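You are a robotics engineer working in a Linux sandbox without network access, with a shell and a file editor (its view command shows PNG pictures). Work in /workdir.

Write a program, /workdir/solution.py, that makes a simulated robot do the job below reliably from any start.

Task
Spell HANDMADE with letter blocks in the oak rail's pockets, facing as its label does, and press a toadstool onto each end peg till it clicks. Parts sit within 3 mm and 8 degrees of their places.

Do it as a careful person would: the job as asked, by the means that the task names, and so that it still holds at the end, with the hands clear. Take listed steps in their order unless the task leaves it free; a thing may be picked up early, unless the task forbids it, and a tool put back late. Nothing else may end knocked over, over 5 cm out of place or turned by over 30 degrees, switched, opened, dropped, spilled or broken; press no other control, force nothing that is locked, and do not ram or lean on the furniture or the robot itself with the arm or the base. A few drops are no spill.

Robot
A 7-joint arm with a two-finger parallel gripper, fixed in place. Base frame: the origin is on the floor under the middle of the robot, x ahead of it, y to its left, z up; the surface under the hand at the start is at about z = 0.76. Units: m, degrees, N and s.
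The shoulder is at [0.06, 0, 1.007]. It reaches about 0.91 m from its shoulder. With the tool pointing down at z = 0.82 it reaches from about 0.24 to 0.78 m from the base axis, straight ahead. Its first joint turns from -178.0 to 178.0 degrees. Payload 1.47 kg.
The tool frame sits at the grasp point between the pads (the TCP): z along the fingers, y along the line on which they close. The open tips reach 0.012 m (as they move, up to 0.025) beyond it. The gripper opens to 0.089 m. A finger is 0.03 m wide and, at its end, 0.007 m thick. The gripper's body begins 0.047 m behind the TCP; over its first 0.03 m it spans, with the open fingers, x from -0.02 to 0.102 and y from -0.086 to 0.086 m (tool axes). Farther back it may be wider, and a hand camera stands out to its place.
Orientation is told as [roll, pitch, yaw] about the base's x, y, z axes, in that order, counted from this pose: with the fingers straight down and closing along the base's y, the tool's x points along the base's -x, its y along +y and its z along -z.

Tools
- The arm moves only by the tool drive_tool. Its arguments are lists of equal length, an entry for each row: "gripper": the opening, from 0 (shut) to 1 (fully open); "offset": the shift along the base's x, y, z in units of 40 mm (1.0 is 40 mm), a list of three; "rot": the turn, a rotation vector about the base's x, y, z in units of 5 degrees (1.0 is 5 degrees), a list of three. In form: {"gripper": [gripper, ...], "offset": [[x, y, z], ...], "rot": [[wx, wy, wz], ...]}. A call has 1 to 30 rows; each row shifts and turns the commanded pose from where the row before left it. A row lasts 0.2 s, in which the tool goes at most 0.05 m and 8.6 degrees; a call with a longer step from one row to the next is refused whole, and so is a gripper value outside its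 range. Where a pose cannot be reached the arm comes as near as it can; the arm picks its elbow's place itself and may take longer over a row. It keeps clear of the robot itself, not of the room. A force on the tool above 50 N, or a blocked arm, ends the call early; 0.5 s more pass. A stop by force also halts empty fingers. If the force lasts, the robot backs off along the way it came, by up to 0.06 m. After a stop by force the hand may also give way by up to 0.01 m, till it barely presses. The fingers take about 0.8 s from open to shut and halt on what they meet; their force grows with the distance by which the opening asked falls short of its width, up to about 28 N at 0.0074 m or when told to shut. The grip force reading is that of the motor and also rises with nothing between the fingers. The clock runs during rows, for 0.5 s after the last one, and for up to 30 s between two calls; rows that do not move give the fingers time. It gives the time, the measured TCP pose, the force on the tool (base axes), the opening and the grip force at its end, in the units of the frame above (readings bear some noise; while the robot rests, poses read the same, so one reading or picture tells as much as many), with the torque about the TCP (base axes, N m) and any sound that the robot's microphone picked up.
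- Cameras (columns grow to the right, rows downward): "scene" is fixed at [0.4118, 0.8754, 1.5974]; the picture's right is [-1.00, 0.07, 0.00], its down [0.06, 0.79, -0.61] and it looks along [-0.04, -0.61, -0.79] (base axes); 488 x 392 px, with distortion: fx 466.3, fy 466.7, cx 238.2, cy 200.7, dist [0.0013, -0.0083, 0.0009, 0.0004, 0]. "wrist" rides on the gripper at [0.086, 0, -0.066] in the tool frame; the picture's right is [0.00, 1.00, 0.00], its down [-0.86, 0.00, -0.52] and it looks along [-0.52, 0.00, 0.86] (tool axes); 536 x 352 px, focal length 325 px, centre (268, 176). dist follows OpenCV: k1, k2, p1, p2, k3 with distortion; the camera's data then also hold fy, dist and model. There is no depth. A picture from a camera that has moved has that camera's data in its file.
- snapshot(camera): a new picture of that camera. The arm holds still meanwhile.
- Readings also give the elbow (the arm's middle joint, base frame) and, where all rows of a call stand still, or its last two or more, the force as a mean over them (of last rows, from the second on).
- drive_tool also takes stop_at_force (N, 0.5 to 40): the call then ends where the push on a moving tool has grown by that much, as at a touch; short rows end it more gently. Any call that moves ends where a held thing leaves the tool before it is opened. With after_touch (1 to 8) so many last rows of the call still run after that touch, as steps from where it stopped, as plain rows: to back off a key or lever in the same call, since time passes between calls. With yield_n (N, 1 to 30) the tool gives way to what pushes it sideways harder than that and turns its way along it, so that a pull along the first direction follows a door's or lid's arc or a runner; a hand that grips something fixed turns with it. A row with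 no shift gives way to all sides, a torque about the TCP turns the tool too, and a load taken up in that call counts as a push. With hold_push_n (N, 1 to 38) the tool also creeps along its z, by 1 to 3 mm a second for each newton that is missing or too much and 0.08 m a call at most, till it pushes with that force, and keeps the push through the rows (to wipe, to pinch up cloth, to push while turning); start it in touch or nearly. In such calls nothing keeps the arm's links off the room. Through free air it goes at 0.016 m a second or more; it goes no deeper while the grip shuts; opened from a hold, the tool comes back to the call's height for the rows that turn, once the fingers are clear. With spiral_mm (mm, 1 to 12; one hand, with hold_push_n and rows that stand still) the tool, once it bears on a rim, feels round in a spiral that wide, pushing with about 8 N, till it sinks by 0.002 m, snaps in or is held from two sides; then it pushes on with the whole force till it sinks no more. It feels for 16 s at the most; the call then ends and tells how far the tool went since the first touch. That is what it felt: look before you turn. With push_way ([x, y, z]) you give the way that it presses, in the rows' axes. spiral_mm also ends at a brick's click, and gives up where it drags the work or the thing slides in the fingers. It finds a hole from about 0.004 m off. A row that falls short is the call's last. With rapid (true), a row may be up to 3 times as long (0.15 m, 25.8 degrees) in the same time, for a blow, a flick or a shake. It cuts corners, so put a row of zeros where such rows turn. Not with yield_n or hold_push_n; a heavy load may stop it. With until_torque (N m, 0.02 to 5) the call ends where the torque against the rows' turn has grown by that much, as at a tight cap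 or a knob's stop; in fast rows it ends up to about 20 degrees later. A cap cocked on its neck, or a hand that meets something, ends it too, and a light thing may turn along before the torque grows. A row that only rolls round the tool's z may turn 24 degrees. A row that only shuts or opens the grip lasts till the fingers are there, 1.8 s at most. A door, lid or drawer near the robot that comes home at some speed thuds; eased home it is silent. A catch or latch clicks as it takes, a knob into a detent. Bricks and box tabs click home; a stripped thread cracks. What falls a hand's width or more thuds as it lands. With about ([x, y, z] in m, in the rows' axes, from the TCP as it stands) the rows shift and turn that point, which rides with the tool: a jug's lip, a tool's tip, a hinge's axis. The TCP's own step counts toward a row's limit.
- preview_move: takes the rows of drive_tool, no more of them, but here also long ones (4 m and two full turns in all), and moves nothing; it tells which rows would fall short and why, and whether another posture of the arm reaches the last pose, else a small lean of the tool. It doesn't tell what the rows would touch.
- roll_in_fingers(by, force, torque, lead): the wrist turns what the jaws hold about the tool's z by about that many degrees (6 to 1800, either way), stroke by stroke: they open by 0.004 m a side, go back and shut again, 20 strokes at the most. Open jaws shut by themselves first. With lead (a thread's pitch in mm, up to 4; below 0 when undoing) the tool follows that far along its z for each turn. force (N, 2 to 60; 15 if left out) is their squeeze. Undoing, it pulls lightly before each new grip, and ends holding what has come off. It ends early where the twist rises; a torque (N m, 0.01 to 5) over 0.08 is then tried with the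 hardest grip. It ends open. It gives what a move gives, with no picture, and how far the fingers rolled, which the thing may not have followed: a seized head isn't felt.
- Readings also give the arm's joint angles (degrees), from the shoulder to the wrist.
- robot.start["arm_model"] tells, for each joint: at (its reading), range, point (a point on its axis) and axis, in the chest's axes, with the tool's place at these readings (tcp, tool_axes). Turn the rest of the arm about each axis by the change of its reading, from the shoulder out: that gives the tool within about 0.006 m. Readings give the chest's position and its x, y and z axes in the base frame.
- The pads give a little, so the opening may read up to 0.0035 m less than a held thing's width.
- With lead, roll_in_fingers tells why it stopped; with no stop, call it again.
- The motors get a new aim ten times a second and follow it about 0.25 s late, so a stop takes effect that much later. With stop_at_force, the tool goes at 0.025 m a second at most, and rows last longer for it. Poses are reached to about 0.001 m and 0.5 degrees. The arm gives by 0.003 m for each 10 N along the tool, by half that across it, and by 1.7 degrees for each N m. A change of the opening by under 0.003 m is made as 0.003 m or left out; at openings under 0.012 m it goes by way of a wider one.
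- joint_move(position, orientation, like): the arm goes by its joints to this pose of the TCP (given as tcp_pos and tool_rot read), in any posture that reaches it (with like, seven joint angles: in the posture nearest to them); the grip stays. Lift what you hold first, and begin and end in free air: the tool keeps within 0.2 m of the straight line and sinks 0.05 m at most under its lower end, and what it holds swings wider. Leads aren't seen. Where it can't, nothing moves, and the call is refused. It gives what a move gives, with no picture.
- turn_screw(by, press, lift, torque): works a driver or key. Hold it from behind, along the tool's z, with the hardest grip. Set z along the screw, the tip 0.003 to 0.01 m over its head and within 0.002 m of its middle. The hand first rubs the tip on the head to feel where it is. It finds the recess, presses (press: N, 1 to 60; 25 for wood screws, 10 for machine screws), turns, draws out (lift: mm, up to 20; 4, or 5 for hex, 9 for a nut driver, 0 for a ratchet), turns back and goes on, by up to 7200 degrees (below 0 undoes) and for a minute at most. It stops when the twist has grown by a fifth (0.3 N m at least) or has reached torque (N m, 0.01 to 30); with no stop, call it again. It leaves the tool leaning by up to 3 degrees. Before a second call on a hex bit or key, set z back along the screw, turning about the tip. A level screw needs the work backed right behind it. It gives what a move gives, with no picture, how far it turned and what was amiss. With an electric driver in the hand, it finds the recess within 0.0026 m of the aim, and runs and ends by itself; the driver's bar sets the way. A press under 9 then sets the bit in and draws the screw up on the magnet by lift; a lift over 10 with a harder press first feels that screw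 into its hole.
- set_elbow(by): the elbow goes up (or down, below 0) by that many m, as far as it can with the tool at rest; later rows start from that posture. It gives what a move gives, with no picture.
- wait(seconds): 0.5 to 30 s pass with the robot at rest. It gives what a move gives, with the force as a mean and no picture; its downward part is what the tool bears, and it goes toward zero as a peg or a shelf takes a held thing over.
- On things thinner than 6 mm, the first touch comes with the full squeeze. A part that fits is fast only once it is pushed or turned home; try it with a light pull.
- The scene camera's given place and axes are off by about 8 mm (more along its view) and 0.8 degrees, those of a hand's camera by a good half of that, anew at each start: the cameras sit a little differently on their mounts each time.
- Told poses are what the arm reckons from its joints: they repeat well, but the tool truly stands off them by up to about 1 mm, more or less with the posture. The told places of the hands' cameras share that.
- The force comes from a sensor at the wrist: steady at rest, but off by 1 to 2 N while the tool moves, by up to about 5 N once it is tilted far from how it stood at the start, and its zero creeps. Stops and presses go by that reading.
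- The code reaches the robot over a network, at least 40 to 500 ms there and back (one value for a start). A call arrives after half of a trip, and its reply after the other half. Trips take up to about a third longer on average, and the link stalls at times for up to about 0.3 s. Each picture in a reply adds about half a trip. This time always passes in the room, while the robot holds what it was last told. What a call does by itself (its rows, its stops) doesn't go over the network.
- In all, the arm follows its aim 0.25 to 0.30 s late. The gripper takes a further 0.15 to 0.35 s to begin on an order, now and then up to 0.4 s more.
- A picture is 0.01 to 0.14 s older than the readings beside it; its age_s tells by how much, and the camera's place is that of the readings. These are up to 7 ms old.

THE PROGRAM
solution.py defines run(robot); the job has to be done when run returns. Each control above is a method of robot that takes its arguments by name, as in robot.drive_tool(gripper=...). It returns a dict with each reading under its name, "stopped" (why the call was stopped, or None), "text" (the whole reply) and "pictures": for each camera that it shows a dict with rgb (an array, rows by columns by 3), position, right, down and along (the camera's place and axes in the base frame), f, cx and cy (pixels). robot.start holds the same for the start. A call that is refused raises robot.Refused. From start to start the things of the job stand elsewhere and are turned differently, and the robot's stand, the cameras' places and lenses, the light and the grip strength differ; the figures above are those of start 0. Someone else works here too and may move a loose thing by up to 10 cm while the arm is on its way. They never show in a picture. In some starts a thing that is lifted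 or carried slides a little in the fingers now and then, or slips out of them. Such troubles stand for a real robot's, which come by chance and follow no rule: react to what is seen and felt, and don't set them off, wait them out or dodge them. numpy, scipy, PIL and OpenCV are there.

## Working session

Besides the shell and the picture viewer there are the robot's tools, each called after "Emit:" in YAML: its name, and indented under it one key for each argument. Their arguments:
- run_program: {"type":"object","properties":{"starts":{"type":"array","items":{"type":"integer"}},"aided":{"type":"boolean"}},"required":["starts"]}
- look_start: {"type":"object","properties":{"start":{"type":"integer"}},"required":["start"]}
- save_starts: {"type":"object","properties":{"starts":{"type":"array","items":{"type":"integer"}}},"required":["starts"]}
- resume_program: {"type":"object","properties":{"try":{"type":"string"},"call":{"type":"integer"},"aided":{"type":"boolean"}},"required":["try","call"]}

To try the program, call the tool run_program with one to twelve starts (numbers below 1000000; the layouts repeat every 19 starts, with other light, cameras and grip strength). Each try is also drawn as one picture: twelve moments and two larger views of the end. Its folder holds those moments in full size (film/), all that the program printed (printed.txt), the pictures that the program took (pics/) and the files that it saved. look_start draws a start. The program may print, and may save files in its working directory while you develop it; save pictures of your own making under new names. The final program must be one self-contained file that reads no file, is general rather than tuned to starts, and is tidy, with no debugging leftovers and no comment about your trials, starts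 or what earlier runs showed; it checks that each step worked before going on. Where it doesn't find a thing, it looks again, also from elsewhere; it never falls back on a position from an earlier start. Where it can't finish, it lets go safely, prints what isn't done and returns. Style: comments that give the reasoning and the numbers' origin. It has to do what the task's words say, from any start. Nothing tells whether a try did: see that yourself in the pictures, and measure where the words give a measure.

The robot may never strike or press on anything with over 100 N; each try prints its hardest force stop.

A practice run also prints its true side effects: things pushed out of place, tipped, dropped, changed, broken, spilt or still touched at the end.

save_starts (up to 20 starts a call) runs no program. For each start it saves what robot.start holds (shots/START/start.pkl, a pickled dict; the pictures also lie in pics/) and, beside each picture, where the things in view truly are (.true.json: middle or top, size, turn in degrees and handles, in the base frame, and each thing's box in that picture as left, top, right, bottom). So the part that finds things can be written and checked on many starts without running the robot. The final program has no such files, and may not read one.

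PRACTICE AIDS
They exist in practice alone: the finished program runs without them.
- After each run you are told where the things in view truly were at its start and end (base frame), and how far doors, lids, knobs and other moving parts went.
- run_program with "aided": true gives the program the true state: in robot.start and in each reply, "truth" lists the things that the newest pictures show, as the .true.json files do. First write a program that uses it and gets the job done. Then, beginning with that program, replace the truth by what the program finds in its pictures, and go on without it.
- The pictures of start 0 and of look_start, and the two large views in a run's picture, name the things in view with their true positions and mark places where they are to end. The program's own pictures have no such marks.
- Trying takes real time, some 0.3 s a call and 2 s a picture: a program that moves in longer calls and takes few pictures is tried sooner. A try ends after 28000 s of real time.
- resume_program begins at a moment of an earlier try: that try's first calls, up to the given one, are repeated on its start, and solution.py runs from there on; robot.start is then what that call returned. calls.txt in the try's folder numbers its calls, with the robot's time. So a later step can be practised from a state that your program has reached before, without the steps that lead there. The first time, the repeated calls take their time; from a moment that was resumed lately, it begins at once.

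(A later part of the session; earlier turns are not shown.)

Emit:
run_program:
  starts: [1012,1013,1014,1015,1016,1017,1018,1019,1020,1021,1022,1023]

```text
start 1012: the program ran to its end; ended at 534 s after 242 calls; force stops 0; side effects: none; picture: runs/044_start1012/film.png
truly, at the start (base frame, m): oak sign rail middle [0.293, 0.411, 0.785], turned -44.0 degrees; red letter block middle [0.397, 0.168, 0.785], turned -38.0 degrees; blue letter block middle [0.086, 0.51, 0.785], turned -141.0 degrees; green letter block middle [-0.035, 0.604, 0.785], turned 169.0 degrees; orange letter block middle [0.273, 0.214, 0.785], turned 141.0 degrees; purple letter block middle [0.091, 0.735, 0.785], turned -142.0 degrees; blue letter block middle [0.265, 0.306, 0.785], turned 131.0 degrees; orange letter block middle [0.217, 0.357, 0.785], turned -76.0 degrees; pink letter block middle [0.429, 0.379, 0.785], turned 106.0 degrees; wooden toadstool middle [0.132, 0.43, 0.783], turned 4.0 degrees; wooden toadstool middle [0.559, 0.173, 0.783], turned 110.0 degrees; teal letter block middle [0.155, 0.332, 0.785], turned -65.0 degrees; black letter block middle [0.007, 0.559, 0.785], turned -39.0 degrees
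truly, at the end (base frame, m): oak sign rail middle [0.294, 0.411, 0.785], turned -44.0 degrees; red letter block middle [0.184, 0.518, 0.813], turned -44.0 degrees; blue letter block middle [0.216, 0.488, 0.813], turned -44.0 degrees; green letter block middle [0.247, 0.457, 0.813], turned -44.0 degrees; orange letter block middle [0.373, 0.334, 0.813], turned -44.0 degrees; purple letter block middle [0.31, 0.395, 0.813], turned -44.0 degrees; blue letter block middle [0.342, 0.365, 0.813], turned -44.0 degrees; orange letter block middle [0.278, 0.426, 0.813], turned -44.0 degrees; pink letter block middle [0.405, 0.304, 0.813], turned -44.0 degrees; wooden toadstool middle [0.148, 0.552, 0.824], turned 160.0 degrees; wooden toadstool middle [0.439, 0.269, 0.824], turned 27.0 degrees; teal letter block middle [0.155, 0.332, 0.785], turned -65.0 degrees; black letter block middle [0.007, 0.559, 0.785], turned -39.0 degrees; cream gift card middle [0.385, 0.513, 0.76], turned -31.0 degrees
HANDMADE is spelt and both toadstools have clicked home.

start 1013: the program ran to its end; ended at 536 s after 247 calls; force stops 0; side effects: none; picture: runs/044_start1013/film.png
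truly, at the start (base frame, m): oak sign rail middle [0.472, 0.383, 0.785], turned -43.0 degrees; red letter block middle [0.679, 0.067, 0.785], turned 140.0 degrees; blue letter block middle [0.4, 0.317, 0.785], turned 11.0 degrees; green letter block middle [0.337, 0.41, 0.785], turned 154.0 degrees; orange letter block middle [0.502, 0.184, 0.785], turned -175.0 degrees; purple letter block middle [0.224, 0.401, 0.785], turned -123.0 degrees; blue letter block middle [0.262, 0.36, 0.785], turned 9.0 degrees; orange letter block middle [0.199, 0.471, 0.785], turned -133.0 degrees; pink letter block middle [0.619, 0.341, 0.785], turned -19.0 degrees; wooden toadstool middle [0.273, 0.464, 0.783], turned 108.0 degrees; wooden toadstool middle [0.452, 0.257, 0.783], turned -42.0 degrees; teal letter block middle [0.332, 0.297, 0.785], turned -65.0 degrees; black letter block middle [0.184, 0.523, 0.785], turned -39.0 degrees; bag of carded green buttons middle [0.464, 0.585, 0.765], turned -31.0 degrees; bag of carded blue buttons middle [0.374, 0.693, 0.765], turned -50.0 degrees; cream gift card middle [0.562, 0.478, 0.76], turned -31.0 degrees
truly, at the end (base frame, m): oak sign rail middle [0.472, 0.383, 0.785], turned -43.0 degrees; red letter block middle [0.36, 0.49, 0.813], turned -43.0 degrees; blue letter block middle [0.392, 0.458, 0.813], turned -43.0 degrees; green letter block middle [0.425, 0.429, 0.813], turned -43.0 degrees; orange letter block middle [0.457, 0.399, 0.813], turned -43.0 degrees; purple letter block middle [0.488, 0.368, 0.813], turned -43.0 degrees; blue letter block middle [0.52, 0.338, 0.813], turned -43.0 degrees; orange letter block middle [0.552, 0.308, 0.813], turned -42.0 degrees; pink letter block middle [0.585, 0.278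, 0.813], turned -43.0 degrees; wooden toadstool middle [0.325, 0.523, 0.824], turned 46.0 degrees; wooden toadstool middle [0.62, 0.244, 0.824], turned 135.0 degrees; teal letter block middle [0.332, 0.297, 0.785], turned -65.0 degrees; cream gift card middle [0.562, 0.478, 0.76], turned -31.0 degrees; blue gift card middle [0.679, 0.389, 0.76], turned -54.0 degrees; bag of carded green buttons middle [0.464, 0.585, 0.765], turned -31.0 degrees
HANDMADE is spelt and both toadstools have clicked home.

start 1014: the program ran to its end; ended at 481 s after 234 calls; force stops 0; side effects: none; picture: runs/044_start1014/film.png
truly, at the start (base frame, m): oak sign rail middle [0.392, 0.449, 0.785], turned -45.0 degrees; red letter block middle [0.542, 0.423, 0.785], turned -124.0 degrees; blue letter block middle [0.083, 0.557, 0.785], turned -82.0 degrees; green letter block middle [0.204, 0.516, 0.785], turned 120.0 degrees; orange letter block middle [0.468, 0.172, 0.785], turned 127.0 degrees; purple letter block middle [0.415, 0.525, 0.785], turned 96.0 degrees; blue letter block middle [0.408, 0.303, 0.785], turned -137.0 degrees; orange letter block middle [0.157, 0.464, 0.785], turned -85.0 degrees; pink letter block middle [0.563, 0.114, 0.785], turned 72.0 degrees; wooden toadstool middle [0.156, 0.687, 0.783], turned 136.0 degrees; wooden toadstool middle [0.458, 0.268, 0.783], turned -151.0 degrees; teal letter block middle [0.262, 0.368, 0.785], turned -65.0 degrees; weighing bowl middle [0.711, 0.329, 0.783], turned -45.0 degrees; blue gift card middle [0.608, 0.46, 0.76], turned -54.0 degrees; cream gift card middle [0.491, 0.548, 0.76], turned -31.0 degrees
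truly, at the end (base frame, m): oak sign rail middle [0.392, 0.449, 0.785], turned -45.0 degrees; red letter block middle [0.283, 0.557, 0.813], turned -45.0 degrees; blue letter block middle [0.314, 0.527, 0.813], turned -45.0 degrees; green letter block middle [0.346, 0.496, 0.813], turned -45.0 degrees; orange letter block middle [0.47, 0.37, 0.813], turned -45.0 degrees; purple letter block middle [0.407, 0.433, 0.813], turned -45.0 degrees; blue letter block middle [0.439, 0.402, 0.813], turned -45.0 degrees; orange letter block middle [0.377, 0.465, 0.813], turned -45.0 degrees; pink letter block middle [0.5, 0.34, 0.813], turned -46.0 degrees; wooden toadstool middle [0.249, 0.593, 0.824], turned 171.0 degrees; wooden toadstool middle [0.536, 0.305, 0.824], turned -76.0 degrees; teal letter block middle [0.262, 0.368, 0.785], turned -65.0 degrees; black letter block middle [0.113, 0.594, 0.785], turned -39.0 degrees; cream gift card middle [0.491, 0.548, 0.76], turned -31.0 degrees; bag of carded green buttons middle [0.394, 0.655, 0.765], turned -31.0 degrees
HANDMADE is spelt and both toadstools have clicked home.

start 1015: the program ran to its end; ended at 443 s after 243 calls; force stops 0; side effects: none; picture: runs/044_start1015/film.png
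truly, at the start (base frame, m): oak sign rail middle [0.357, 0.343, 0.785], turned -45.0 degrees; red letter block middle [0.417, 0.167, 0.785], turned -167.0 degrees; blue letter block middle [0.162, 0.576, 0.785], turned -150.0 degrees; green letter block middle [0.308, 0.291, 0.785], turned -32.0 degrees; orange letter block middle [0.524, 0.295, 0.785], turned -23.0 degrees; purple letter block middle [0.289, 0.222, 0.785], turned -145.0 degrees; blue letter block middle [0.37, 0.211, 0.785], turned 158.0 degrees; orange letter block middle [0.461, 0.338, 0.785], turned 51.0 degrees; pink letter block middle [0.467, 0.132, 0.785], turned -102.0 degrees; wooden toadstool middle [0.026, 0.525, 0.783], turned -140.0 degrees; wooden toadstool middle [0.561, 0.135, 0.783], turned -131.0 degrees; teal letter block middle [0.226, 0.262, 0.785], turned -65.0 degrees; weighing bowl middle [0.675, 0.223, 0.783], turned -45.0 degrees; blue gift card middle [0.573, 0.354, 0.76], turned -54.0 degrees
truly, at the end (base frame, m): oak sign rail middle [0.357, 0.343, 0.785], turned -45.0 degrees; red letter block middle [0.248, 0.452, 0.813], turned -45.0 degrees; blue letter block middle [0.28, 0.42, 0.813], turned -45.0 degrees; green letter block middle [0.311, 0.389, 0.813], turned -45.0 degrees; orange letter block middle [0.435, 0.264, 0.813], turned -45.0 degrees; purple letter block middle [0.373, 0.327, 0.813], turned -45.0 degrees; blue letter block middle [0.404, 0.295, 0.813], turned -45.0 degrees; orange letter block middle [0.341, 0.358, 0.813], turned -46.0 degrees; pink letter block middle [0.465, 0.233, 0.813], turned -45.0 degrees; wooden toadstool middle [0.214, 0.486, 0.824], turned 153.0 degrees; wooden toadstool middle [0.5, 0.199, 0.824], turned 63.0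 degrees; teal letter block middle [0.226, 0.262, 0.785], turned -65.0 degrees; black letter block middle [0.078, 0.488, 0.785], turned -39.0 degrees; cream gift card middle [0.456, 0.442, 0.76], turned -31.0 degrees; bag of carded green buttons middle [0.358, 0.55, 0.765], turned -31.0 degrees
M: it slipped out of the fingers
HANDMADE is spelt and both toadstools have clicked home.

start 1016: the program ran to its end; ended at 446 s after 235 calls; force stops 0; side effects: none; picture: runs/044_start1016/film.png
truly, at the start (base frame, m): oak sign rail middle [0.284, 0.401, 0.785], turned -45.0 degrees; red letter block middle [0.245, 0.246, 0.785], turned 125.0 degrees; blue letter block middle [0.1, 0.468, 0.785], turned 136.0 degrees; green letter block middle [-0.031, 0.612, 0.785], turned 14.0 degrees; orange letter block middle [0.297, 0.198, 0.785], turned 101.0 degrees; purple letter block middle [0.412, 0.398, 0.785], turned -47.0 degrees; blue letter block middle [0.482, 0.345, 0.785], turned -113.0 degrees; orange letter block middle [0.197, 0.37, 0.785], turned 69.0 degrees; pink letter block middle [0.516, 0.198, 0.785], turned -151.0 degrees; wooden toadstool middle [0.092, 0.601, 0.783], turned -71.0 degrees; wooden toadstool middle [0.464, 0.114, 0.783], turned -99.0 degrees; teal letter block middle [0.155, 0.332, 0.785], turned -65.0 degrees; black letter block middle [0.007, 0.559, 0.785], turned -39.0 degrees; bag of carded green buttons middle [0.288, 0.62, 0.765], turned -31.0 degrees; cream gift card middle [0.385, 0.513, 0.76], turned -31.0 degrees; bag of carded blue buttons middle [0.198, 0.728, 0.765], turned -50.0 degrees
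truly, at the end (base frame, m): oak sign rail middle [0.284, 0.398, 0.785], turned -45.0 degrees; red letter block middle [0.174, 0.506, 0.813], turned -44.0 degrees; blue letter block middle [0.206, 0.475, 0.813], turned -44.0 degrees; green letter block middle [0.237, 0.444, 0.813], turned -44.0 degrees; orange letter block middle [0.363, 0.321, 0.813], turned -44.0 degrees; purple letter block middle [0.3, 0.383, 0.813], turned -44.0 degrees; blue letter block middle [0.332, 0.352, 0.813], turned -44.0 degrees; orange letter block middle [0.269, 0.414, 0.813], turned -44.0 degrees; pink letter block middle [0.394, 0.29, 0.813], turned -44.0 degrees; wooden toadstool middle [0.139, 0.541, 0.824], turned 83.0 degrees; wooden toadstool middle [0.429, 0.256, 0.824], turned -123.0 degrees; teal letter block middle [0.155, 0.332, 0.785], turned -65.0 degrees; black letter block middle [0.007, 0.559, 0.785], turned -39.0 degrees
HANDMADE is spelt and both toadstools have clicked home.

start 1017: the program ran to its end; ended at 569 s after 285 calls; force stops 0; side effects: none; picture: runs/044_start1017/film.png
truly, at the start (base frame, m): oak sign rail middle [0.4, 0.375, 0.785], turned -44.0 degrees; red letter block middle [0.574, 0.08, 0.785], turned 6.0 degrees; blue letter block middle [0.274, 0.374, 0.785], turned -168.0 degrees; green letter block middle [0.405, 0.186, 0.785], turned -104.0 degrees; orange letter block middle [0.329, 0.235, 0.785], turned 33.0 degrees; purple letter block middle [0.163, 0.583, 0.785], turned -148.0 degrees; blue letter block middle [0.53, 0.35, 0.785], turned -34.0 degrees; orange letter block middle [0.122, 0.429, 0.785], turned -132.0 degrees; pink letter block middle [0.622, 0.188, 0.785], turned 57.0 degrees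; wooden toadstool middle [0.202, 0.353, 0.783], turned 149.0 degrees; wooden toadstool middle [0.517, 0.135, 0.783], turned -132.0 degrees; teal letter block middle [0.262, 0.297, 0.785], turned -65.0 degrees; cream gift card middle [0.491, 0.477, 0.76], turned -31.0 degrees; bag of carded green buttons middle [0.394, 0.585, 0.765], turned -31.0 degrees; blue gift card middle [0.608, 0.389, 0.76], turned -54.0 degrees; black letter block middle [0.113, 0.523, 0.785], turned -39.0 degrees
truly, at the end (base frame, m): oak sign rail middle [0.4, 0.374, 0.785], turned -44.0 degrees; red letter block middle [0.29, 0.482, 0.813], turned -44.0 degrees; blue letter block middle [0.322, 0.451, 0.813], turned -44.0 degrees; green letter block middle [0.353, 0.42, 0.813], turned -44.0 degrees; orange letter block middle [0.384, 0.389, 0.813], turned -44.0 degrees; purple letter block middle [0.416, 0.358, 0.813], turned -44.0 degrees; blue letter block middle [0.448, 0.328, 0.813], turned -44.0 degrees; orange letter block middle [0.479, 0.297, 0.813], turned -44.0 degrees; pink letter block middle [0.511, 0.266, 0.813], turned -44.0 degrees; wooden toadstool middle [0.255, 0.516, 0.824], turned -133.0 degrees; wooden toadstool middle [0.545, 0.232, 0.824], turned 64.0 degrees; teal letter block middle [0.262, 0.297, 0.785], turned -65.0 degrees; black letter block middle [0.113, 0.523, 0.785], turned -39.0 degrees; cream gift card middle [0.491, 0.477, 0.76], turned -31.0 degrees; bag of carded green buttons middle [0.394, 0.585, 0.765], turned -31.0 degrees
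A: it slipped out of the fingers
toadstool: there is no room for the fingers
HANDMADE is spelt and both toadstools have clicked home.

start 1018: the program ran to its end; ended at 468 s after 236 calls; force stops 0; side effects: none; picture: runs/044_start1018/film.png
truly, at the start (base frame, m): oak sign rail middle [0.463, 0.449, 0.785], turned -45.0 degrees; red letter block middle [0.71, 0.257, 0.785], turned 114.0 degrees; blue letter block middle [0.17, 0.525, 0.785], turned -31.0 degrees; green letter block middle [0.368, 0.444, 0.785], turned 80.0 degrees; orange letter block middle [0.521, 0.251, 0.785], turned 20.0 degrees; purple letter block middle [0.257, 0.549, 0.785], turned 73.0 degrees; blue letter block middle [0.259, 0.464, 0.785], turned 72.0 degrees; orange letter block middle [0.293, 0.419, 0.785], turned -63.0 degrees; pink letter block middle [0.403, 0.302, 0.785], turned -170.0 degrees; wooden toadstool middle [0.263, 0.713, 0.783], turned -148.0 degrees; wooden toadstool middle [0.453, 0.342, 0.783], turned 38.0 degrees; black letter block middle [0.184, 0.594, 0.785], turned -39.0 degrees; teal letter block middle [0.332, 0.368, 0.785], turned -65.0 degrees
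truly, at the end (base frame, m): oak sign rail middle [0.462, 0.448, 0.785], turned -45.0 degrees; red letter block middle [0.353, 0.557, 0.813], turned -44.0 degrees; blue letter block middle [0.509, 0.402, 0.813], turned -44.0 degrees; green letter block middle [0.416, 0.495, 0.813], turned -45.0 degrees; orange letter block middle [0.54, 0.371, 0.813], turned -44.0 degrees; purple letter block middle [0.479, 0.433, 0.813], turned -45.0 degrees; blue letter block middle [0.385, 0.526, 0.813], turned -45.0 degrees; orange letter block middle [0.447, 0.464, 0.813], turned -44.0 degrees; pink letter block middle [0.572, 0.339, 0.813], turned -44.0 degrees; wooden toadstool middle [0.319, 0.592, 0.824], turned -73.0 degrees; wooden toadstool middle [0.606, 0.305, 0.824], turned 173.0 degrees; teal letter block middle [0.332, 0.368, 0.785], turned -65.0 degrees; black letter block middle [0.184, 0.594, 0.785], turned -39.0 degrees; cream gift card middle [0.562, 0.548, 0.76], turned -31.0 degrees; bag of carded green buttons middle [0.464, 0.656, 0.765], turned -31.0 degrees
HANDMADE is spelt and both toadstools have clicked home.

start 1019: the program ran to its end; ended at 544 s after 273 calls; force stops 0; side effects: none; picture: runs/044_start1019/film.png
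truly, at the start (base frame, m): oak sign rail middle [0.384, 0.397, 0.785], turned -46.0 degrees; red letter block middle [0.206, 0.415, 0.785], turned -130.0 degrees; blue letter block middle [0.128, 0.691, 0.785], turned -138.0 degrees; green letter block middle [0.315, 0.238, 0.785], turned 2.0 degrees; orange letter block middle [0.332, 0.321, 0.785], turned -29.0 degrees; purple letter block middle [0.118, 0.581, 0.785], turned 120.0 degrees; blue letter block middle [0.41, 0.256, 0.785], turned -1.0 degrees; orange letter block middle [0.135, 0.497, 0.785], turned 119.0 degrees; pink letter block middle [0.621, 0.134, 0.785], turned -8.0 degrees; wooden toadstool middle [0.045, 0.512, 0.783], turned -178.0 degrees; wooden toadstool middle [0.496, 0.048, 0.783], turned 19.0 degrees; teal letter block middle [0.226, 0.332, 0.785], turned -65.0 degrees; cream gift card middle [0.456, 0.513, 0.76], turned -31.0 degrees; black letter block middle [0.078, 0.559, 0.785], turned -39.0 degrees; bag of carded green buttons middle [0.358, 0.62, 0.765], turned -31.0 degrees; blue gift card middle [0.573, 0.424, 0.76], turned -54.0 degrees
truly, at the end (base frame, m): oak sign rail middle [0.384, 0.396, 0.785], turned -47.0 degrees; red letter block middle [0.278, 0.508, 0.813], turned -47.0 degrees; blue letter block middle [0.429, 0.348, 0.813], turned -46.0 degrees; green letter block middle [0.338, 0.444, 0.813], turned -46.0 degrees; orange letter block middle [0.369, 0.411, 0.813], turned -46.0 degrees; purple letter block middle [0.399, 0.379, 0.813], turned -46.0 degrees; blue letter block middle [0.309, 0.475, 0.813], turned -46.0 degrees; orange letter block middle [0.46, 0.316, 0.813], turned -47.0 degrees; pink letter block middle [0.49, 0.283, 0.813], turned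 -46.0 degrees; wooden toadstool middle [0.244, 0.543, 0.824], turned -124.0 degrees; wooden toadstool middle [0.524, 0.248, 0.824], turned 73.0 degrees; teal letter block middle [0.226, 0.332, 0.785], turned -65.0 degrees; cream gift card middle [0.456, 0.513, 0.76], turned -31.0 degrees; black letter block middle [0.078, 0.559, 0.785], turned -39.0 degrees; bag of carded green buttons middle [0.358, 0.62, 0.765], turned -31.0 degrees
M: it slipped out of the fingers
A: it slipped out of the fingers
HANDMADE is spelt and both toadstools have clicked home.

start 1020: the program ran to its end; ended at 482 s after 258 calls; force stops 0; side effects: none; picture: runs/044_start1020/film.png
truly, at the start (base frame, m): oak sign rail middle [0.401, 0.491, 0.785], turned -45.0 degrees; red letter block middle [0.555, 0.465, 0.785], turned 88.0 degrees; blue letter block middle [0.224, 0.512, 0.785], turned 63.0 degrees; green letter block middle [0.41, 0.377, 0.785], turned -142.0 degrees; orange letter block middle [0.579, 0.204, 0.785], turned -158.0 degrees; purple letter block middle [0.24, 0.74, 0.785], turned -64.0 degrees; blue letter block middle [0.469, 0.325, 0.785], turned -55.0 degrees; orange letter block middle [0.286, 0.481, 0.785], turned -23.0 degrees; pink letter block middle [0.414, 0.284, 0.785], turned -102.0 degrees; wooden toadstool middle [0.115, 0.574, 0.783], turned 127.0 degrees; wooden toadstool middle [0.651, 0.278, 0.783], turned -151.0 degrees; teal letter block middle [0.297, 0.403, 0.785], turned -65.0 degrees
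truly, at the end (base frame, m): oak sign rail middle [0.399, 0.488, 0.785], turned -45.0 degrees; red letter block middle [0.29, 0.596, 0.813], turned -45.0 degrees; blue letter block middle [0.322, 0.565, 0.813], turned -45.0 degrees; green letter block middle [0.352, 0.535, 0.813], turned -44.0 degrees; orange letter block middle [0.477, 0.411, 0.813], turned -44.0 degrees; purple letter block middle [0.415, 0.472, 0.813], turned -45.0 degrees; blue letter block middle [0.446, 0.442, 0.813], turned -45.0 degrees; orange letter block middle [0.384, 0.503, 0.813], turned -45.0 degrees; pink letter block middle [0.51, 0.38, 0.813], turned -45.0 degrees; wooden toadstool middle [0.255, 0.631, 0.824], turned -176.0 degrees; wooden toadstool middle [0.544, 0.346, 0.824], turned -77.0 degrees; teal letter block middle [0.297, 0.403, 0.785], turned -65.0 degrees; black letter block middle [0.148, 0.629, 0.785], turned -39.0 degrees; bag of carded green buttons middle [0.429, 0.691, 0.765], turned -31.0 degrees; cream gift card middle [0.527, 0.584, 0.76], turned -31.0 degrees
H: it slipped out of the fingers
HANDMADE is spelt and both toadstools have clicked home.

start 1021: the program ran to its end; ended at 467 s after 234 calls; force stops 0; side effects: none; picture: runs/044_start1021/film.png
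truly, at the start (base frame, m): oak sign rail middle [0.476, 0.352, 0.785], turned -45.0 degrees; red letter block middle [0.732, 0.168, 0.785], turned 133.0 degrees; blue letter block middle [0.135, 0.554, 0.785], turned 70.0 degrees; green letter block middle [0.467, 0.266, 0.785], turned 145.0 degrees; orange letter block middle [0.67, 0.281, 0.785], turned -81.0 degrees; purple letter block middle [0.13, 0.487, 0.785], turned 139.0 degrees; blue letter block middle [0.509, 0.201, 0.785], turned -96.0 degrees; orange letter block middle [0.227, 0.459, 0.785], turned 128.0 degrees; pink letter block middle [0.516, 0.111, 0.785], turned -16.0 degrees; wooden toadstool middle [0.197, 0.624, 0.783], turned 0.0 degrees; wooden toadstool middle [0.72, 0.084, 0.783], turned -33.0 degrees; teal letter block middle [0.332, 0.297, 0.785], turned -65.0 degrees; cream gift card middle [0.562, 0.478, 0.76], turned -31.0 degrees; bag of carded green buttons middle [0.464, 0.585, 0.765], turned -31.0 degrees; black letter block middle [0.184, 0.523, 0.785], turned -39.0 degrees; blue gift card middle [0.679, 0.389, 0.76], turned -54.0 degrees
truly, at the end (base frame, m): oak sign rail middle [0.477, 0.352, 0.785], turned -45.0 degrees; red letter block middle [0.368, 0.46, 0.813], turned -45.0 degrees; blue letter block middle [0.524, 0.305, 0.813], turned -45.0 degrees; green letter block middle [0.429, 0.398, 0.813], turned -44.0 degrees; orange letter block middle [0.462, 0.367, 0.813], turned -45.0 degrees; purple letter block middle [0.493, 0.336, 0.813], turned -45.0 degrees; blue letter block middle [0.399, 0.429, 0.813], turned -45.0 degrees; orange letter block middle [0.556, 0.274, 0.813], turned -45.0 degrees; pink letter block middle [0.587, 0.244, 0.813], turned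 -45.0 degrees; wooden toadstool middle [0.333, 0.495, 0.824], turned -6.0 degrees; wooden toadstool middle [0.621, 0.209, 0.824], turned 162.0 degrees; teal letter block middle [0.332, 0.297, 0.785], turned -65.0 degrees; cream gift card middle [0.562, 0.478, 0.76], turned -31.0 degrees
HANDMADE is spelt and both toadstools have clicked home.

start 1022: the program ran to its end; ended at 687 s after 352 calls; force stops 0; side effects: none; picture: runs/044_start1022/film.png
truly, at the start (base frame, m): oak sign rail middle [0.432, 0.532, 0.785], turned -45.0 degrees; red letter block middle [0.185, 0.588, 0.785], turned -148.0 degrees; blue letter block middle [0.421, 0.431, 0.785], turned 73.0 degrees; green letter block middle [0.452, 0.35, 0.785], turned -176.0 degrees; orange letter block middle [0.652, 0.412, 0.785], turned -119.0 degrees; purple letter block middle [0.113, 0.656, 0.785], turned 126.0 degrees; blue letter block middle [0.254, 0.566, 0.785], turned 142.0 degrees; orange letter block middle [0.517, 0.554, 0.785], turned -133.0 degrees; pink letter block middle [0.469, 0.264, 0.785], turned -138.0 degrees; wooden toadstool middle [0.232, 0.782, 0.783], turned -72.0 degrees; wooden toadstool middle [0.647, 0.323, 0.783], turned -67.0 degrees; teal letter block middle [0.332, 0.438, 0.785], turned -65.0 degrees; blue gift card middle [0.679, 0.53, 0.76], turned -54.0 degrees; cream gift card middle [0.562, 0.619, 0.76], turned -31.0 degrees; weighing bowl middle [0.781, 0.4, 0.783], turned -45.0 degrees
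truly, at the end (base frame, m): oak sign rail middle [0.431, 0.53, 0.785], turned -45.0 degrees; red letter block middle [0.322, 0.638, 0.813], turned -45.0 degrees; blue letter block middle [0.478, 0.483, 0.813], turned -45.0 degrees; green letter block middle [0.384, 0.576, 0.813], turned -44.0 degrees; orange letter block middle [0.509, 0.452, 0.813], turned -44.0 degrees; purple letter block middle [0.447, 0.514, 0.813], turned -44.0 degrees; blue letter block middle [0.353, 0.607, 0.813], turned -45.0 degrees; orange letter block middle [0.415, 0.545, 0.813], turned -45.0 degrees; pink letter block middle [0.54, 0.421, 0.813], turned -45.0 degrees; wooden toadstool middle [0.287, 0.673, 0.824], turned -113.0 degrees; wooden toadstool middle [0.575, 0.387, 0.824], turned -28.0 degrees; teal letter block middle [0.332, 0.438, 0.785], turned -65.0 degrees; black letter block middle [0.184, 0.665, 0.785], turned -39.0 degrees; bag of carded green buttons middle [0.465, 0.726, 0.765], turned -31.0 degrees; cream gift card middle [0.562, 0.619, 0.76], turned -31.0 degrees
A: it slipped out of the fingers
toadstool: it slipped out of the fingers
toadstool: it slipped out of the fingers
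HANDMADE is spelt and both toadstools have clicked home.

start 1023: the program ran to its end; ended at 669 s after 307 calls; force stops 0; side effects: none; picture: runs/044_start1023/film.png
truly, at the start (base frame, m): oak sign rail middle [0.475, 0.281, 0.785], turned -44.0 degrees; red letter block middle [0.605, -0.06, 0.785], turned -85.0 degrees; blue letter block middle [0.211, 0.501, 0.785], turned 0.0 degrees; green letter block middle [0.588, 0.287, 0.785], turned 174.0 degrees; orange letter block middle [0.719, -0.018, 0.785], turned 163.0 degrees; purple letter block middle [0.263, 0.468, 0.785], turned 66.0 degrees; blue letter block middle [0.268, 0.261, 0.785], turned -36.0 degrees; orange letter block middle [0.23, 0.413, 0.785], turned -96.0 degrees; pink letter block middle [0.464, 0.128, 0.785], turned -48.0 degrees; wooden toadstool middle [0.128, 0.417, 0.783], turned -173.0 degrees; wooden toadstool middle [0.545, 0.064, 0.783], turned -40.0 degrees
truly, at the end (base frame, m): oak sign rail middle [0.476, 0.282, 0.785], turned -44.0 degrees; red letter block middle [0.366, 0.389, 0.813], turned -44.0 degrees; blue letter block middle [0.523, 0.236, 0.813], turned -44.0 degrees; green letter block middle [0.429, 0.328, 0.813], turned -44.0 degrees; orange letter block middle [0.554, 0.205, 0.813], turned -44.0 degrees; purple letter block middle [0.491, 0.266, 0.813], turned -44.0 degrees; blue letter block middle [0.397, 0.358, 0.813], turned -44.0 degrees; orange letter block middle [0.46, 0.297, 0.813], turned -45.0 degrees; pink letter block middle [0.586, 0.173, 0.813], turned -45.0 degrees; wooden toadstool middle [0.33, 0.424, 0.824], turned 63.0 degrees; wooden toadstool middle [0.621, 0.14, 0.824], turned -84.0 degrees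; teal letter block middle [0.332, 0.226, 0.785], turned -65.0 degrees; cream gift card middle [0.562, 0.407, 0.76], turned -31.0 degrees
truly, parts that move: kitchen scale tare button slides from 0 (shut) to 2 (open) mm: -0 at the start, -0 to -0 on the way, -0 at the end
toadstool: things aren't as they were last seen
toadstool: things aren't as they were last seen
toadstool: things aren't as they were last seen
HANDMADE is spelt and both toadstools have clicked home.
```

```bash
cd /workdir; for s in 1015 1019 1022; do grep -B8 "PRINT.*slipped" runs/044_start$s/log.txt | grep -v railfit | cut -c1-230; echo; done; echo; for r in 010 011 012 013 014 015 016 017 018 019 020 021 022 023 024 025 026 027 028 029 030 031 032 044; do n=$(ls -d runs/${r}_* 2>/dev/null | wc -l); echo "$r runs $n slips $(cat runs/${r}_*/printed.txt 2>/dev/null | grep -c slipped) drops $(cat runs/${r}_*/log.txt 2>/dev/null | grep -c ^DROP) picks $(cat runs/${r}_*/log.txt 2>/dev/null | grep -c ' PICK')"; done
```

```text
  PIC 33 wrist
    go t=190.0 n=16 {'stop_at_force': 3.5} tcp [287.2 220.9 808. ] F [-0.3, -0.3, 0.2] w 0.038 g 0.1 J [4 2 8]  
    go t=191.2 n=1  tcp [287.2 220.9 808.1] F [-0.4, -0.3, 0.2] w 0.0221 g 2.8 J [4 2 8]  
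    go t=192.4 n=1  tcp [287.2 220.9 808.1] F [-0.4, -0.3, 0.6] w 0.0221 g 25.4 J [4 2 8]  
  PIC 34 wrist
    held M slid [-0.6  0.4 -0.5] [-0.  -0.2  0.2] share 0.89 
    go t=194.6 n=8  tcp [287.2 220.7 904.4] F [-0.3, -0.7, 0.1] w 0.0103 g 1.3 J [4 2 7] held [  37.2 -134.5   81.1][ -0.5  -0.1 -99.6] stopped in row 7: the held thing left the tool; the commanded pose is now the measured one
PRINT M: it slipped out of the fingers

  PIC 38 wrist
    go t=228.4 n=15 {'stop_at_force': 3.5} tcp [ -7.6 598.9 808. ] F [-0.1, 0.3, 0.0] w 0.0381 g 0.1 J [  7  -5 146]  
    go t=229.7 n=1  tcp [ -7.6 598.9 808.1] F [0.1, 0.0, 0.2] w 0.0221 g 2.6 J [  7  -5 146]  
    go t=231.2 n=1  tcp [ -7.6 598.9 808.1] F [-0.1, 0.1, 0.1] w 0.0221 g 25.8 J [  7  -5 146]  
  PIC 39 wrist
    held M slid [ 0.  -0.7 -0.1] [ 0.1 -0.5 -0. ] share 0.98 
    go t=233.9 n=8  tcp [ -7.1 599.  910.3] F [0.1, 0.4, 0.1] w 0.0102 g 1.0 J [  8  -4 145] held [-415.1 -143.4   86.9][0.5 0.9 0.3] stopped in row 8: the held thing left the tool; the commanded pose is now the measured one
PRINT M: it slipped out of the fingers
--
  PIC 46 wrist
    go t=291.1 n=16 {'stop_at_force': 3.5} tcp [131.6 693.3 808.5] F [0.0, -0.1, 0.2] w 0.0381 g 0.0 J [  34  -31 -126]  
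    go t=292.4 n=1  tcp [131.4 693.3 808.7] F [-0.1, 0.1, 0.3] w 0.0221 g 2.2 J [  34  -31 -126]  
    go t=293.7 n=1  tcp [131.5 693.5 808.7] F [-0.3, 0.2, 2.2] w 0.0221 g 25.4 J [  34  -31 -126]  
  PIC 47 wrist
    held A slid [-0.2 -1.3 -0.4] [-0.5 -0.4  0.1] share 0.95 
    go t=295.6 n=8  tcp [131.9 693.6 871.4] F [-0.1, -0.3, 0.5] w 0.0 g 22.9 J [  34  -30 -128] held [-389.2   18.6   47.8][  0.4   0.3 -91.5] stopped in row 5: the held thing left the tool; the commanded pose is now the measured 
PRINT A: it slipped out of the fingers

  PIC 38 wrist
    go t=246.3 n=15 {'stop_at_force': 3.5} tcp [421.1 428.3 807.7] F [-0.8, 0.1, 0.1] w 0.0381 g 0.2 J [  2  -1 -22]  
    go t=248.1 n=1  tcp [421.1 428.3 807.8] F [-0.9, 0.2, 0.2] w 0.0221 g 2.7 J [  2  -1 -22]  
    go t=249.4 n=1  tcp [421.1 428.3 807.8] F [-1.2, 0.2, 0.2] w 0.0221 g 25.7 J [  2  -1 -22]  
  PIC 39 wrist
    held A slid [ 0.1  0.6 -0.2] [ 0.  -0.4 -0.1] share 0.88 
    go t=251.8 n=8  tcp [420.7 428.2 910. ] F [-1.1, -0.3, -0.1] w 0.0115 g 0.7 J [  3  -1 -22] held [ 62.4 -78.6  86.7][ -0.6   0.9 117.4] stopped in row 8: the held thing left the tool; the commanded pose is now the measured one
PRINT A: it slipped out of the fingers
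--
  PIC 59 wrist
    go t=386.5 n=15 {'stop_at_force': 3.5} tcp [232.  779.1 794.6] F [-1.2, 0.2, -0.2] w 0.0541 g 0.0 J [-10   8   6]  
    go t=387.7 n=1  tcp [231.9 779.2 794.8] F [-1.4, 0.5, -0.1] w 0.0378 g 0.7 J [-10   8   6]  
    go t=388.9 n=1  tcp [231.9 779.1 794.9] F [-1.6, 0.3, -0.1] w 0.0378 g 23.8 J [-10   8   6]  
  PIC 60 wrist
    held toadstool slid [-0.6  1.2 -0.3] [ 0. -0.  0.] share 0.60 
    go t=391.7 n=9  tcp [232.3 779.4 910.4] F [-0.8, 0.1, -0.5] w 0.024 g 1.0 J [-10   6   6] held [-318.5   39.1   99.2][-0.   0.  44.9] stopped in row 9: the held thing left the tool; the commanded pose is now the measured one h
PRINT toadstool: it slipped out of the fingers
--
  PIC 74 wrist
    go t=494.0 n=16 {'stop_at_force': 3.5} tcp [416.5 382.2 791.5] F [-1.3, 0.1, -0.5] w 0.0541 g 0.0 J [ 1 36 49]  
    go t=495.4 n=1  tcp [416.6 382.  791.6] F [-1.4, -0.2, -0.3] w 0.0378 g 1.3 J [ 1 36 49]  
    go t=496.5 n=1  tcp [416.6 381.9 791.7] F [-1.5, -0.3, -0.1] w 0.0371 g 23.3 J [ 1 36 49]  
  PIC 75 wrist
    held toadstool slid [ 0.2 -0.3  0.1] [-0. -0. -0.] share 0.76 
    go t=498.4 n=9  tcp [415.5 381.5 875.2] F [-1.2, -0.5, -0.6] w 0.007 g 2.1 J [ 1 34 55] held [  83.2 -120.2   61.6][-0.3 67.1 14.3] stopped in row 6: the held thing left the tool; the commanded pose is now the measured one
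PRINT toadstool: it slipped out of the fingers


010 runs 4 slips 0 drops 0 picks 40
011 runs 12 slips 4 drops 0 picks 472
012 runs 0 slips 0 drops 0 picks 0
013 runs 2 slips 0 drops 0 picks 0
014 runs 12 slips 1 drops 0 picks 125
015 runs 6 slips 18 drops 16 picks 83
016 runs 1 slips 0 drops 0 picks 0
017 runs 6 slips 20 drops 18 picks 79
018 runs 6 slips 1 drops 0 picks 93
019 runs 6 slips 2 drops 0 picks 71
020 runs 12 slips 5 drops 0 picks 127
021 runs 0 slips 0 drops 0 picks 0
022 runs 0 slips 0 drops 0 picks 0
023 runs 0 slips 0 drops 0 picks 0
024 runs 0 slips 0 drops 0 picks 0
025 runs 0 slips 0 drops 0 picks 0
026 runs 0 slips 0 drops 0 picks 0
027 runs 0 slips 0 drops 0 picks 0
028 runs 0 slips 0 drops 0 picks 0
029 runs 1 slips 0 drops 0 picks 0
030 runs 12 slips 2 drops 0 picks 125
031 runs 4 slips 2 drops 0 picks 44
032 runs 12 slips 2 drops 0 picks 0
044 runs 12 slips 8 drops 0 picks 140
```

```bash
cd /workdir; sed -n '/FILL 8/,$p' runs/044_start1023/log.txt | grep -v -E "railfit|^    go" | cut -c1-200 | head -90; echo; sed -n '/FILL 8/,$p' runs/044_start1022/log.txt | grep -E "PICK|PRINT|IDENT|NEW|GONE|FIT" | cut -c1-200
```

```text
FILL 8 toadstool cpu 34
 PICK toadstool [-342.5 -147.6  -16.7][-0.  -0.  44.3] lean 0->0 w 0.038 0.054 tilt 0->0 goal [-203.     0.    23.5][  0.   0. 180.] 8 cpu 35
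  PIC 58 wrist
    GONE toadstool None [-342.5 -147.6  -16.7][-0.  -0.  44.3]
PRINT toadstool: things aren't as they were last seen
 PUT_BACK
FILL 8 toadstool cpu 35
 SEARCH
  PIC 59 wrist
 EXAMINE
  PIC 60 wrist
  PIC 61 wrist
    IDENTIFIED toadstool None [-370.3 -116.   -20.7][  90.7 -155.5   -0. ] 
 PICK toadstool [-370.3 -116.   -20.7][  90.7 -155.5   -0. ] lean 45->55 w 0.022 0.038 tilt 180->80 goal [-410.1  -26.9  -21.8][  96.8   60.1 -135.7] None cpu 40
  PIC 62 wrist
PRINT toadstool: things aren't as they were last seen
 PUT_BACK
FILL 8 toadstool cpu 41
 SEARCH
  PIC 63 wrist
 EXAMINE
  PIC 64 wrist
  PIC 65 wrist
    IDENTIFIED toadstool None [-370.2 -115.9  -20.9][-100.1 -149.6    0. ] 
 PICK toadstool [-370.2 -115.9  -20.9][-100.1 -149.6    0. ] lean 45->55 w 0.022 0.038 tilt 180->80 goal [-410.   -26.8  -21.7][ 63.8 -50.2 -30.2] None cpu 46
  PIC 66 wrist
PRINT toadstool: things aren't as they were last seen
 PUT_BACK
FILL 8 toadstool cpu 47
 SEARCH
  PIC 67 wrist
 EXAMINE
  PIC 68 wrist
  PIC 69 wrist
    IDENTIFIED toadstool None [-370.4 -115.9  -20.9][  89.  -156.5   -0. ] 
 PICK toadstool [-370.4 -115.9  -20.9][  89.  -156.5   -0. ] lean 45->55 w 0.022 0.038 tilt 180->80 goal [-410.1  -26.9  -21.7][ 63.8 -50.2 -30.2] None cpu 52
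  PIC 70 wrist
  PIC 71 wrist
    held toadstool slid [-4.6 -0.2 -2.9] [ 0.   0.1 -0. ] share 0.47 
 SET_DOWN
  PIC 72 wrist
    held toadstool slid [ 2.3 -0.5 -1.5] [ 0.  12.4 -0. ] share 0.73 
  PIC 73 wrist
    held toadstool slid [-0.4 -0.1 -0.2] [-0.  -0.4  0. ] share 0.72 
 RELEASE
  PIC 74 wrist
   FIT release toadstool [-412.2  -25.2  -21.5][ 70.4 -55.1 -28.7] moved [-0.4  2.7  0.2] share 0.80 n 109 
FILL 8 toadstool cpu 54
 PICK toadstool [-412.2  -25.2  -21.5][ 70.4 -55.1 -28.7] lean 30->58 w 0.038 0.054 tilt 88->0 goal [-410.8  -27.3  -16.8][  0.   0. -30.] None cpu 55
  PIC 75 wrist
  PIC 76 wrist
    held toadstool slid [-0.6  0.5 -0.4] [ 0.  -0.   0.1] share 0.70 
 SET_DOWN
  PIC 77 wrist
    held toadstool slid [ 2.1  0.1 -2.9] [0.  0.6 0. ] share 0.90 
  PIC 78 wrist
    held toadstool slid [ 0.5 -0.2 -0.1] [0. 0. 0.] share 0.84 
 RELEASE
  PIC 79 wrist
   FIT release toadstool [-408.6  -28.2  -16.7][ -0.   0. -30.] moved [ 1.  -2.2  0.1] share 0.84 n 87 
FILL 8 toadstool cpu 57
 PICK toadstool [-408.6  -28.2  -16.7][ -0.   0. -30.] lean 0->0 w 0.038 0.054 tilt 0->0 goal [-203.     0.    23.5][ 0.  0. 80.] 8 cpu 58
  PIC 80 wrist
  PIC 81 wrist
    held toadstool slid [-0.6  0.1 -0.2] [-0.1  0.1  0. ] share 0.90 
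 PRESS_ON
  PIC 82 wrist
    held toadstool slid [-1.4  1.  -0.3] [ 0. -0. -0.] share 0.84 
  PIC 83 wrist
    held toadstool slid [ 0.2  0.2 -0.2] [ 0.1 -0.  -0. ] share 0.80 
 RELEASE
  PIC 84 wrist
   FIT release toadstool [-203.3   -0.2   23.5][-0.  0. 80.] moved [-0.3  0.1  0. ] share 0.86 n 84 
FILL 9 toadstool cpu 60
 PICK toadstool [ 201.1 -107.9  -17.3][-0.   0.  44.2] lean 0->0 w 0.038 0.054 tilt 0->0 goal [203.    0.   23.5][0. 0. 0.] 9 cpu 61
  PIC 85 wrist
  PIC 86 wrist
    held toadstool slid [-0.5 -0.5 -0.3] [0.5 0.  0. ] share 0.79 
 PRESS_ON
  PIC 87 wrist
    held toadstool slid [-0.3 -0.7 -0.5] [0.1 0.2 0. ] share 0.82 
  PIC 88 wrist
    held toadstool slid [ 0.2 -0.3  0. ] [ 0.1 -0.   0. ] share 0.84 
 RELEASE
  PIC 89 wrist
   FIT release toadstool [202.9  -0.   23.6][ 0. -0.  0.] moved [-0.1  0.   0.1] share 0.84 n 82 
 INSPECT
  PIC 90 wrist
  PIC 91 wrist
  PIC 92 wrist

 PICK toadstool [-320.    40.5  -16.3][ 0.  -0.  44.9] lean 25->25 w 0.038 0.054 tilt 0->0 goal [-203.    -0.    23.5][  0.   0. 120.] 8 cpu 35
PRINT toadstool: it slipped out of the fingers
    IDENTIFIED toadstool None [-275.1   91.3  -18.5][-133.7 -119.1  -11.1] 
 PICK toadstool [-275.1   91.3  -18.5][-133.7 -119.1  -11.1] lean 40->65 w 0.022 0.038 tilt 173->80 goal [  90.9 -120.2  -21.5][ 110.1   -8.3 -131. ] None cpu 40
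   FIT release toadstool [  85.4 -120.3  -21.4][ 122.3   -9.8 -121. ] moved [-4.   3.8  0.1] share 0.82 n 102 
 PICK toadstool [  85.4 -120.3  -21.4][ 122.3   -9.8 -121. ] lean 10->1 w 0.038 0.054 tilt 91->80 goal [  85.4 -120.4  -21.5][ 5.6 79.9 10. ] None cpu 46
   FIT release toadstool [  82.5 -119.1  -21.4][ 3.8 67.  11.3] moved [-1.2  3.   0.1] share 0.81 n 106 
 PICK toadstool [  82.5 -119.1  -21.4][ 3.8 67.  11.3] lean 35->32 w 0.038 0.054 tilt 67->0 goal [ 100.7 -120.1  -16.5][  0.   0. 180.] None cpu 50
PRINT toadstool: it slipped out of the fingers
    IDENTIFIED toadstool None [ 150.9 -106.5  -20.4][137.1 116.6  -0. ] 
 PICK toadstool [ 150.9 -106.5  -20.4][137.1 116.6  -0. ] lean 65->35 w 0.022 0.038 tilt 180->80 goal [ 149.5 -122.2  -21.5][ 59.7 -65.2 -77.8] None cpu 56
   FIT release toadstool [ 154.1 -120.   -21.5][ 54.1 -56.6 -80.2] moved [ 2.3 -2.1 -0.2] share 0.83 n 101 
 PICK toadstool [ 154.1 -120.   -21.5][ 54.1 -56.6 -80.2] lean 30->41 w 0.038 0.054 tilt 71->0 goal [ 136.  -119.   -16.3][  0.   0. 180.] None cpu 59
   FIT release toadstool [ 137.1 -119.1  -16.3][ -0.  -0. 180.] moved [ 0.8 -0.8 -0. ] share 0.74 n 67 
 PICK toadstool [ 137.1 -119.1  -16.3][ -0.  -0. 180.] lean 5->5 w 0.038 0.054 tilt 0->0 goal [-203.     0.    23.5][  0.   0. -60.] 8 cpu 62
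   FIT release toadstool [-203.3   -0.3   23.5][  0.    0.  -59.3] moved [-0.4 -0.1 -0. ] share 0.90 n 83 
 PICK toadstool [299.8   5.9 -17.6][ 0.   0.  44.6] lean 0->0 w 0.038 0.054 tilt 0->0 goal [203.    0.   23.5][ 0.  0. 80.] 9 cpu 64
   FIT release toadstool [202.6  -0.   23.5][ 0.  -0.  80.1] moved [-0.3  0.3  0. ] share 0.81 n 73 
PRINT HANDMADE is spelt and both toadstools have clicked home.
```

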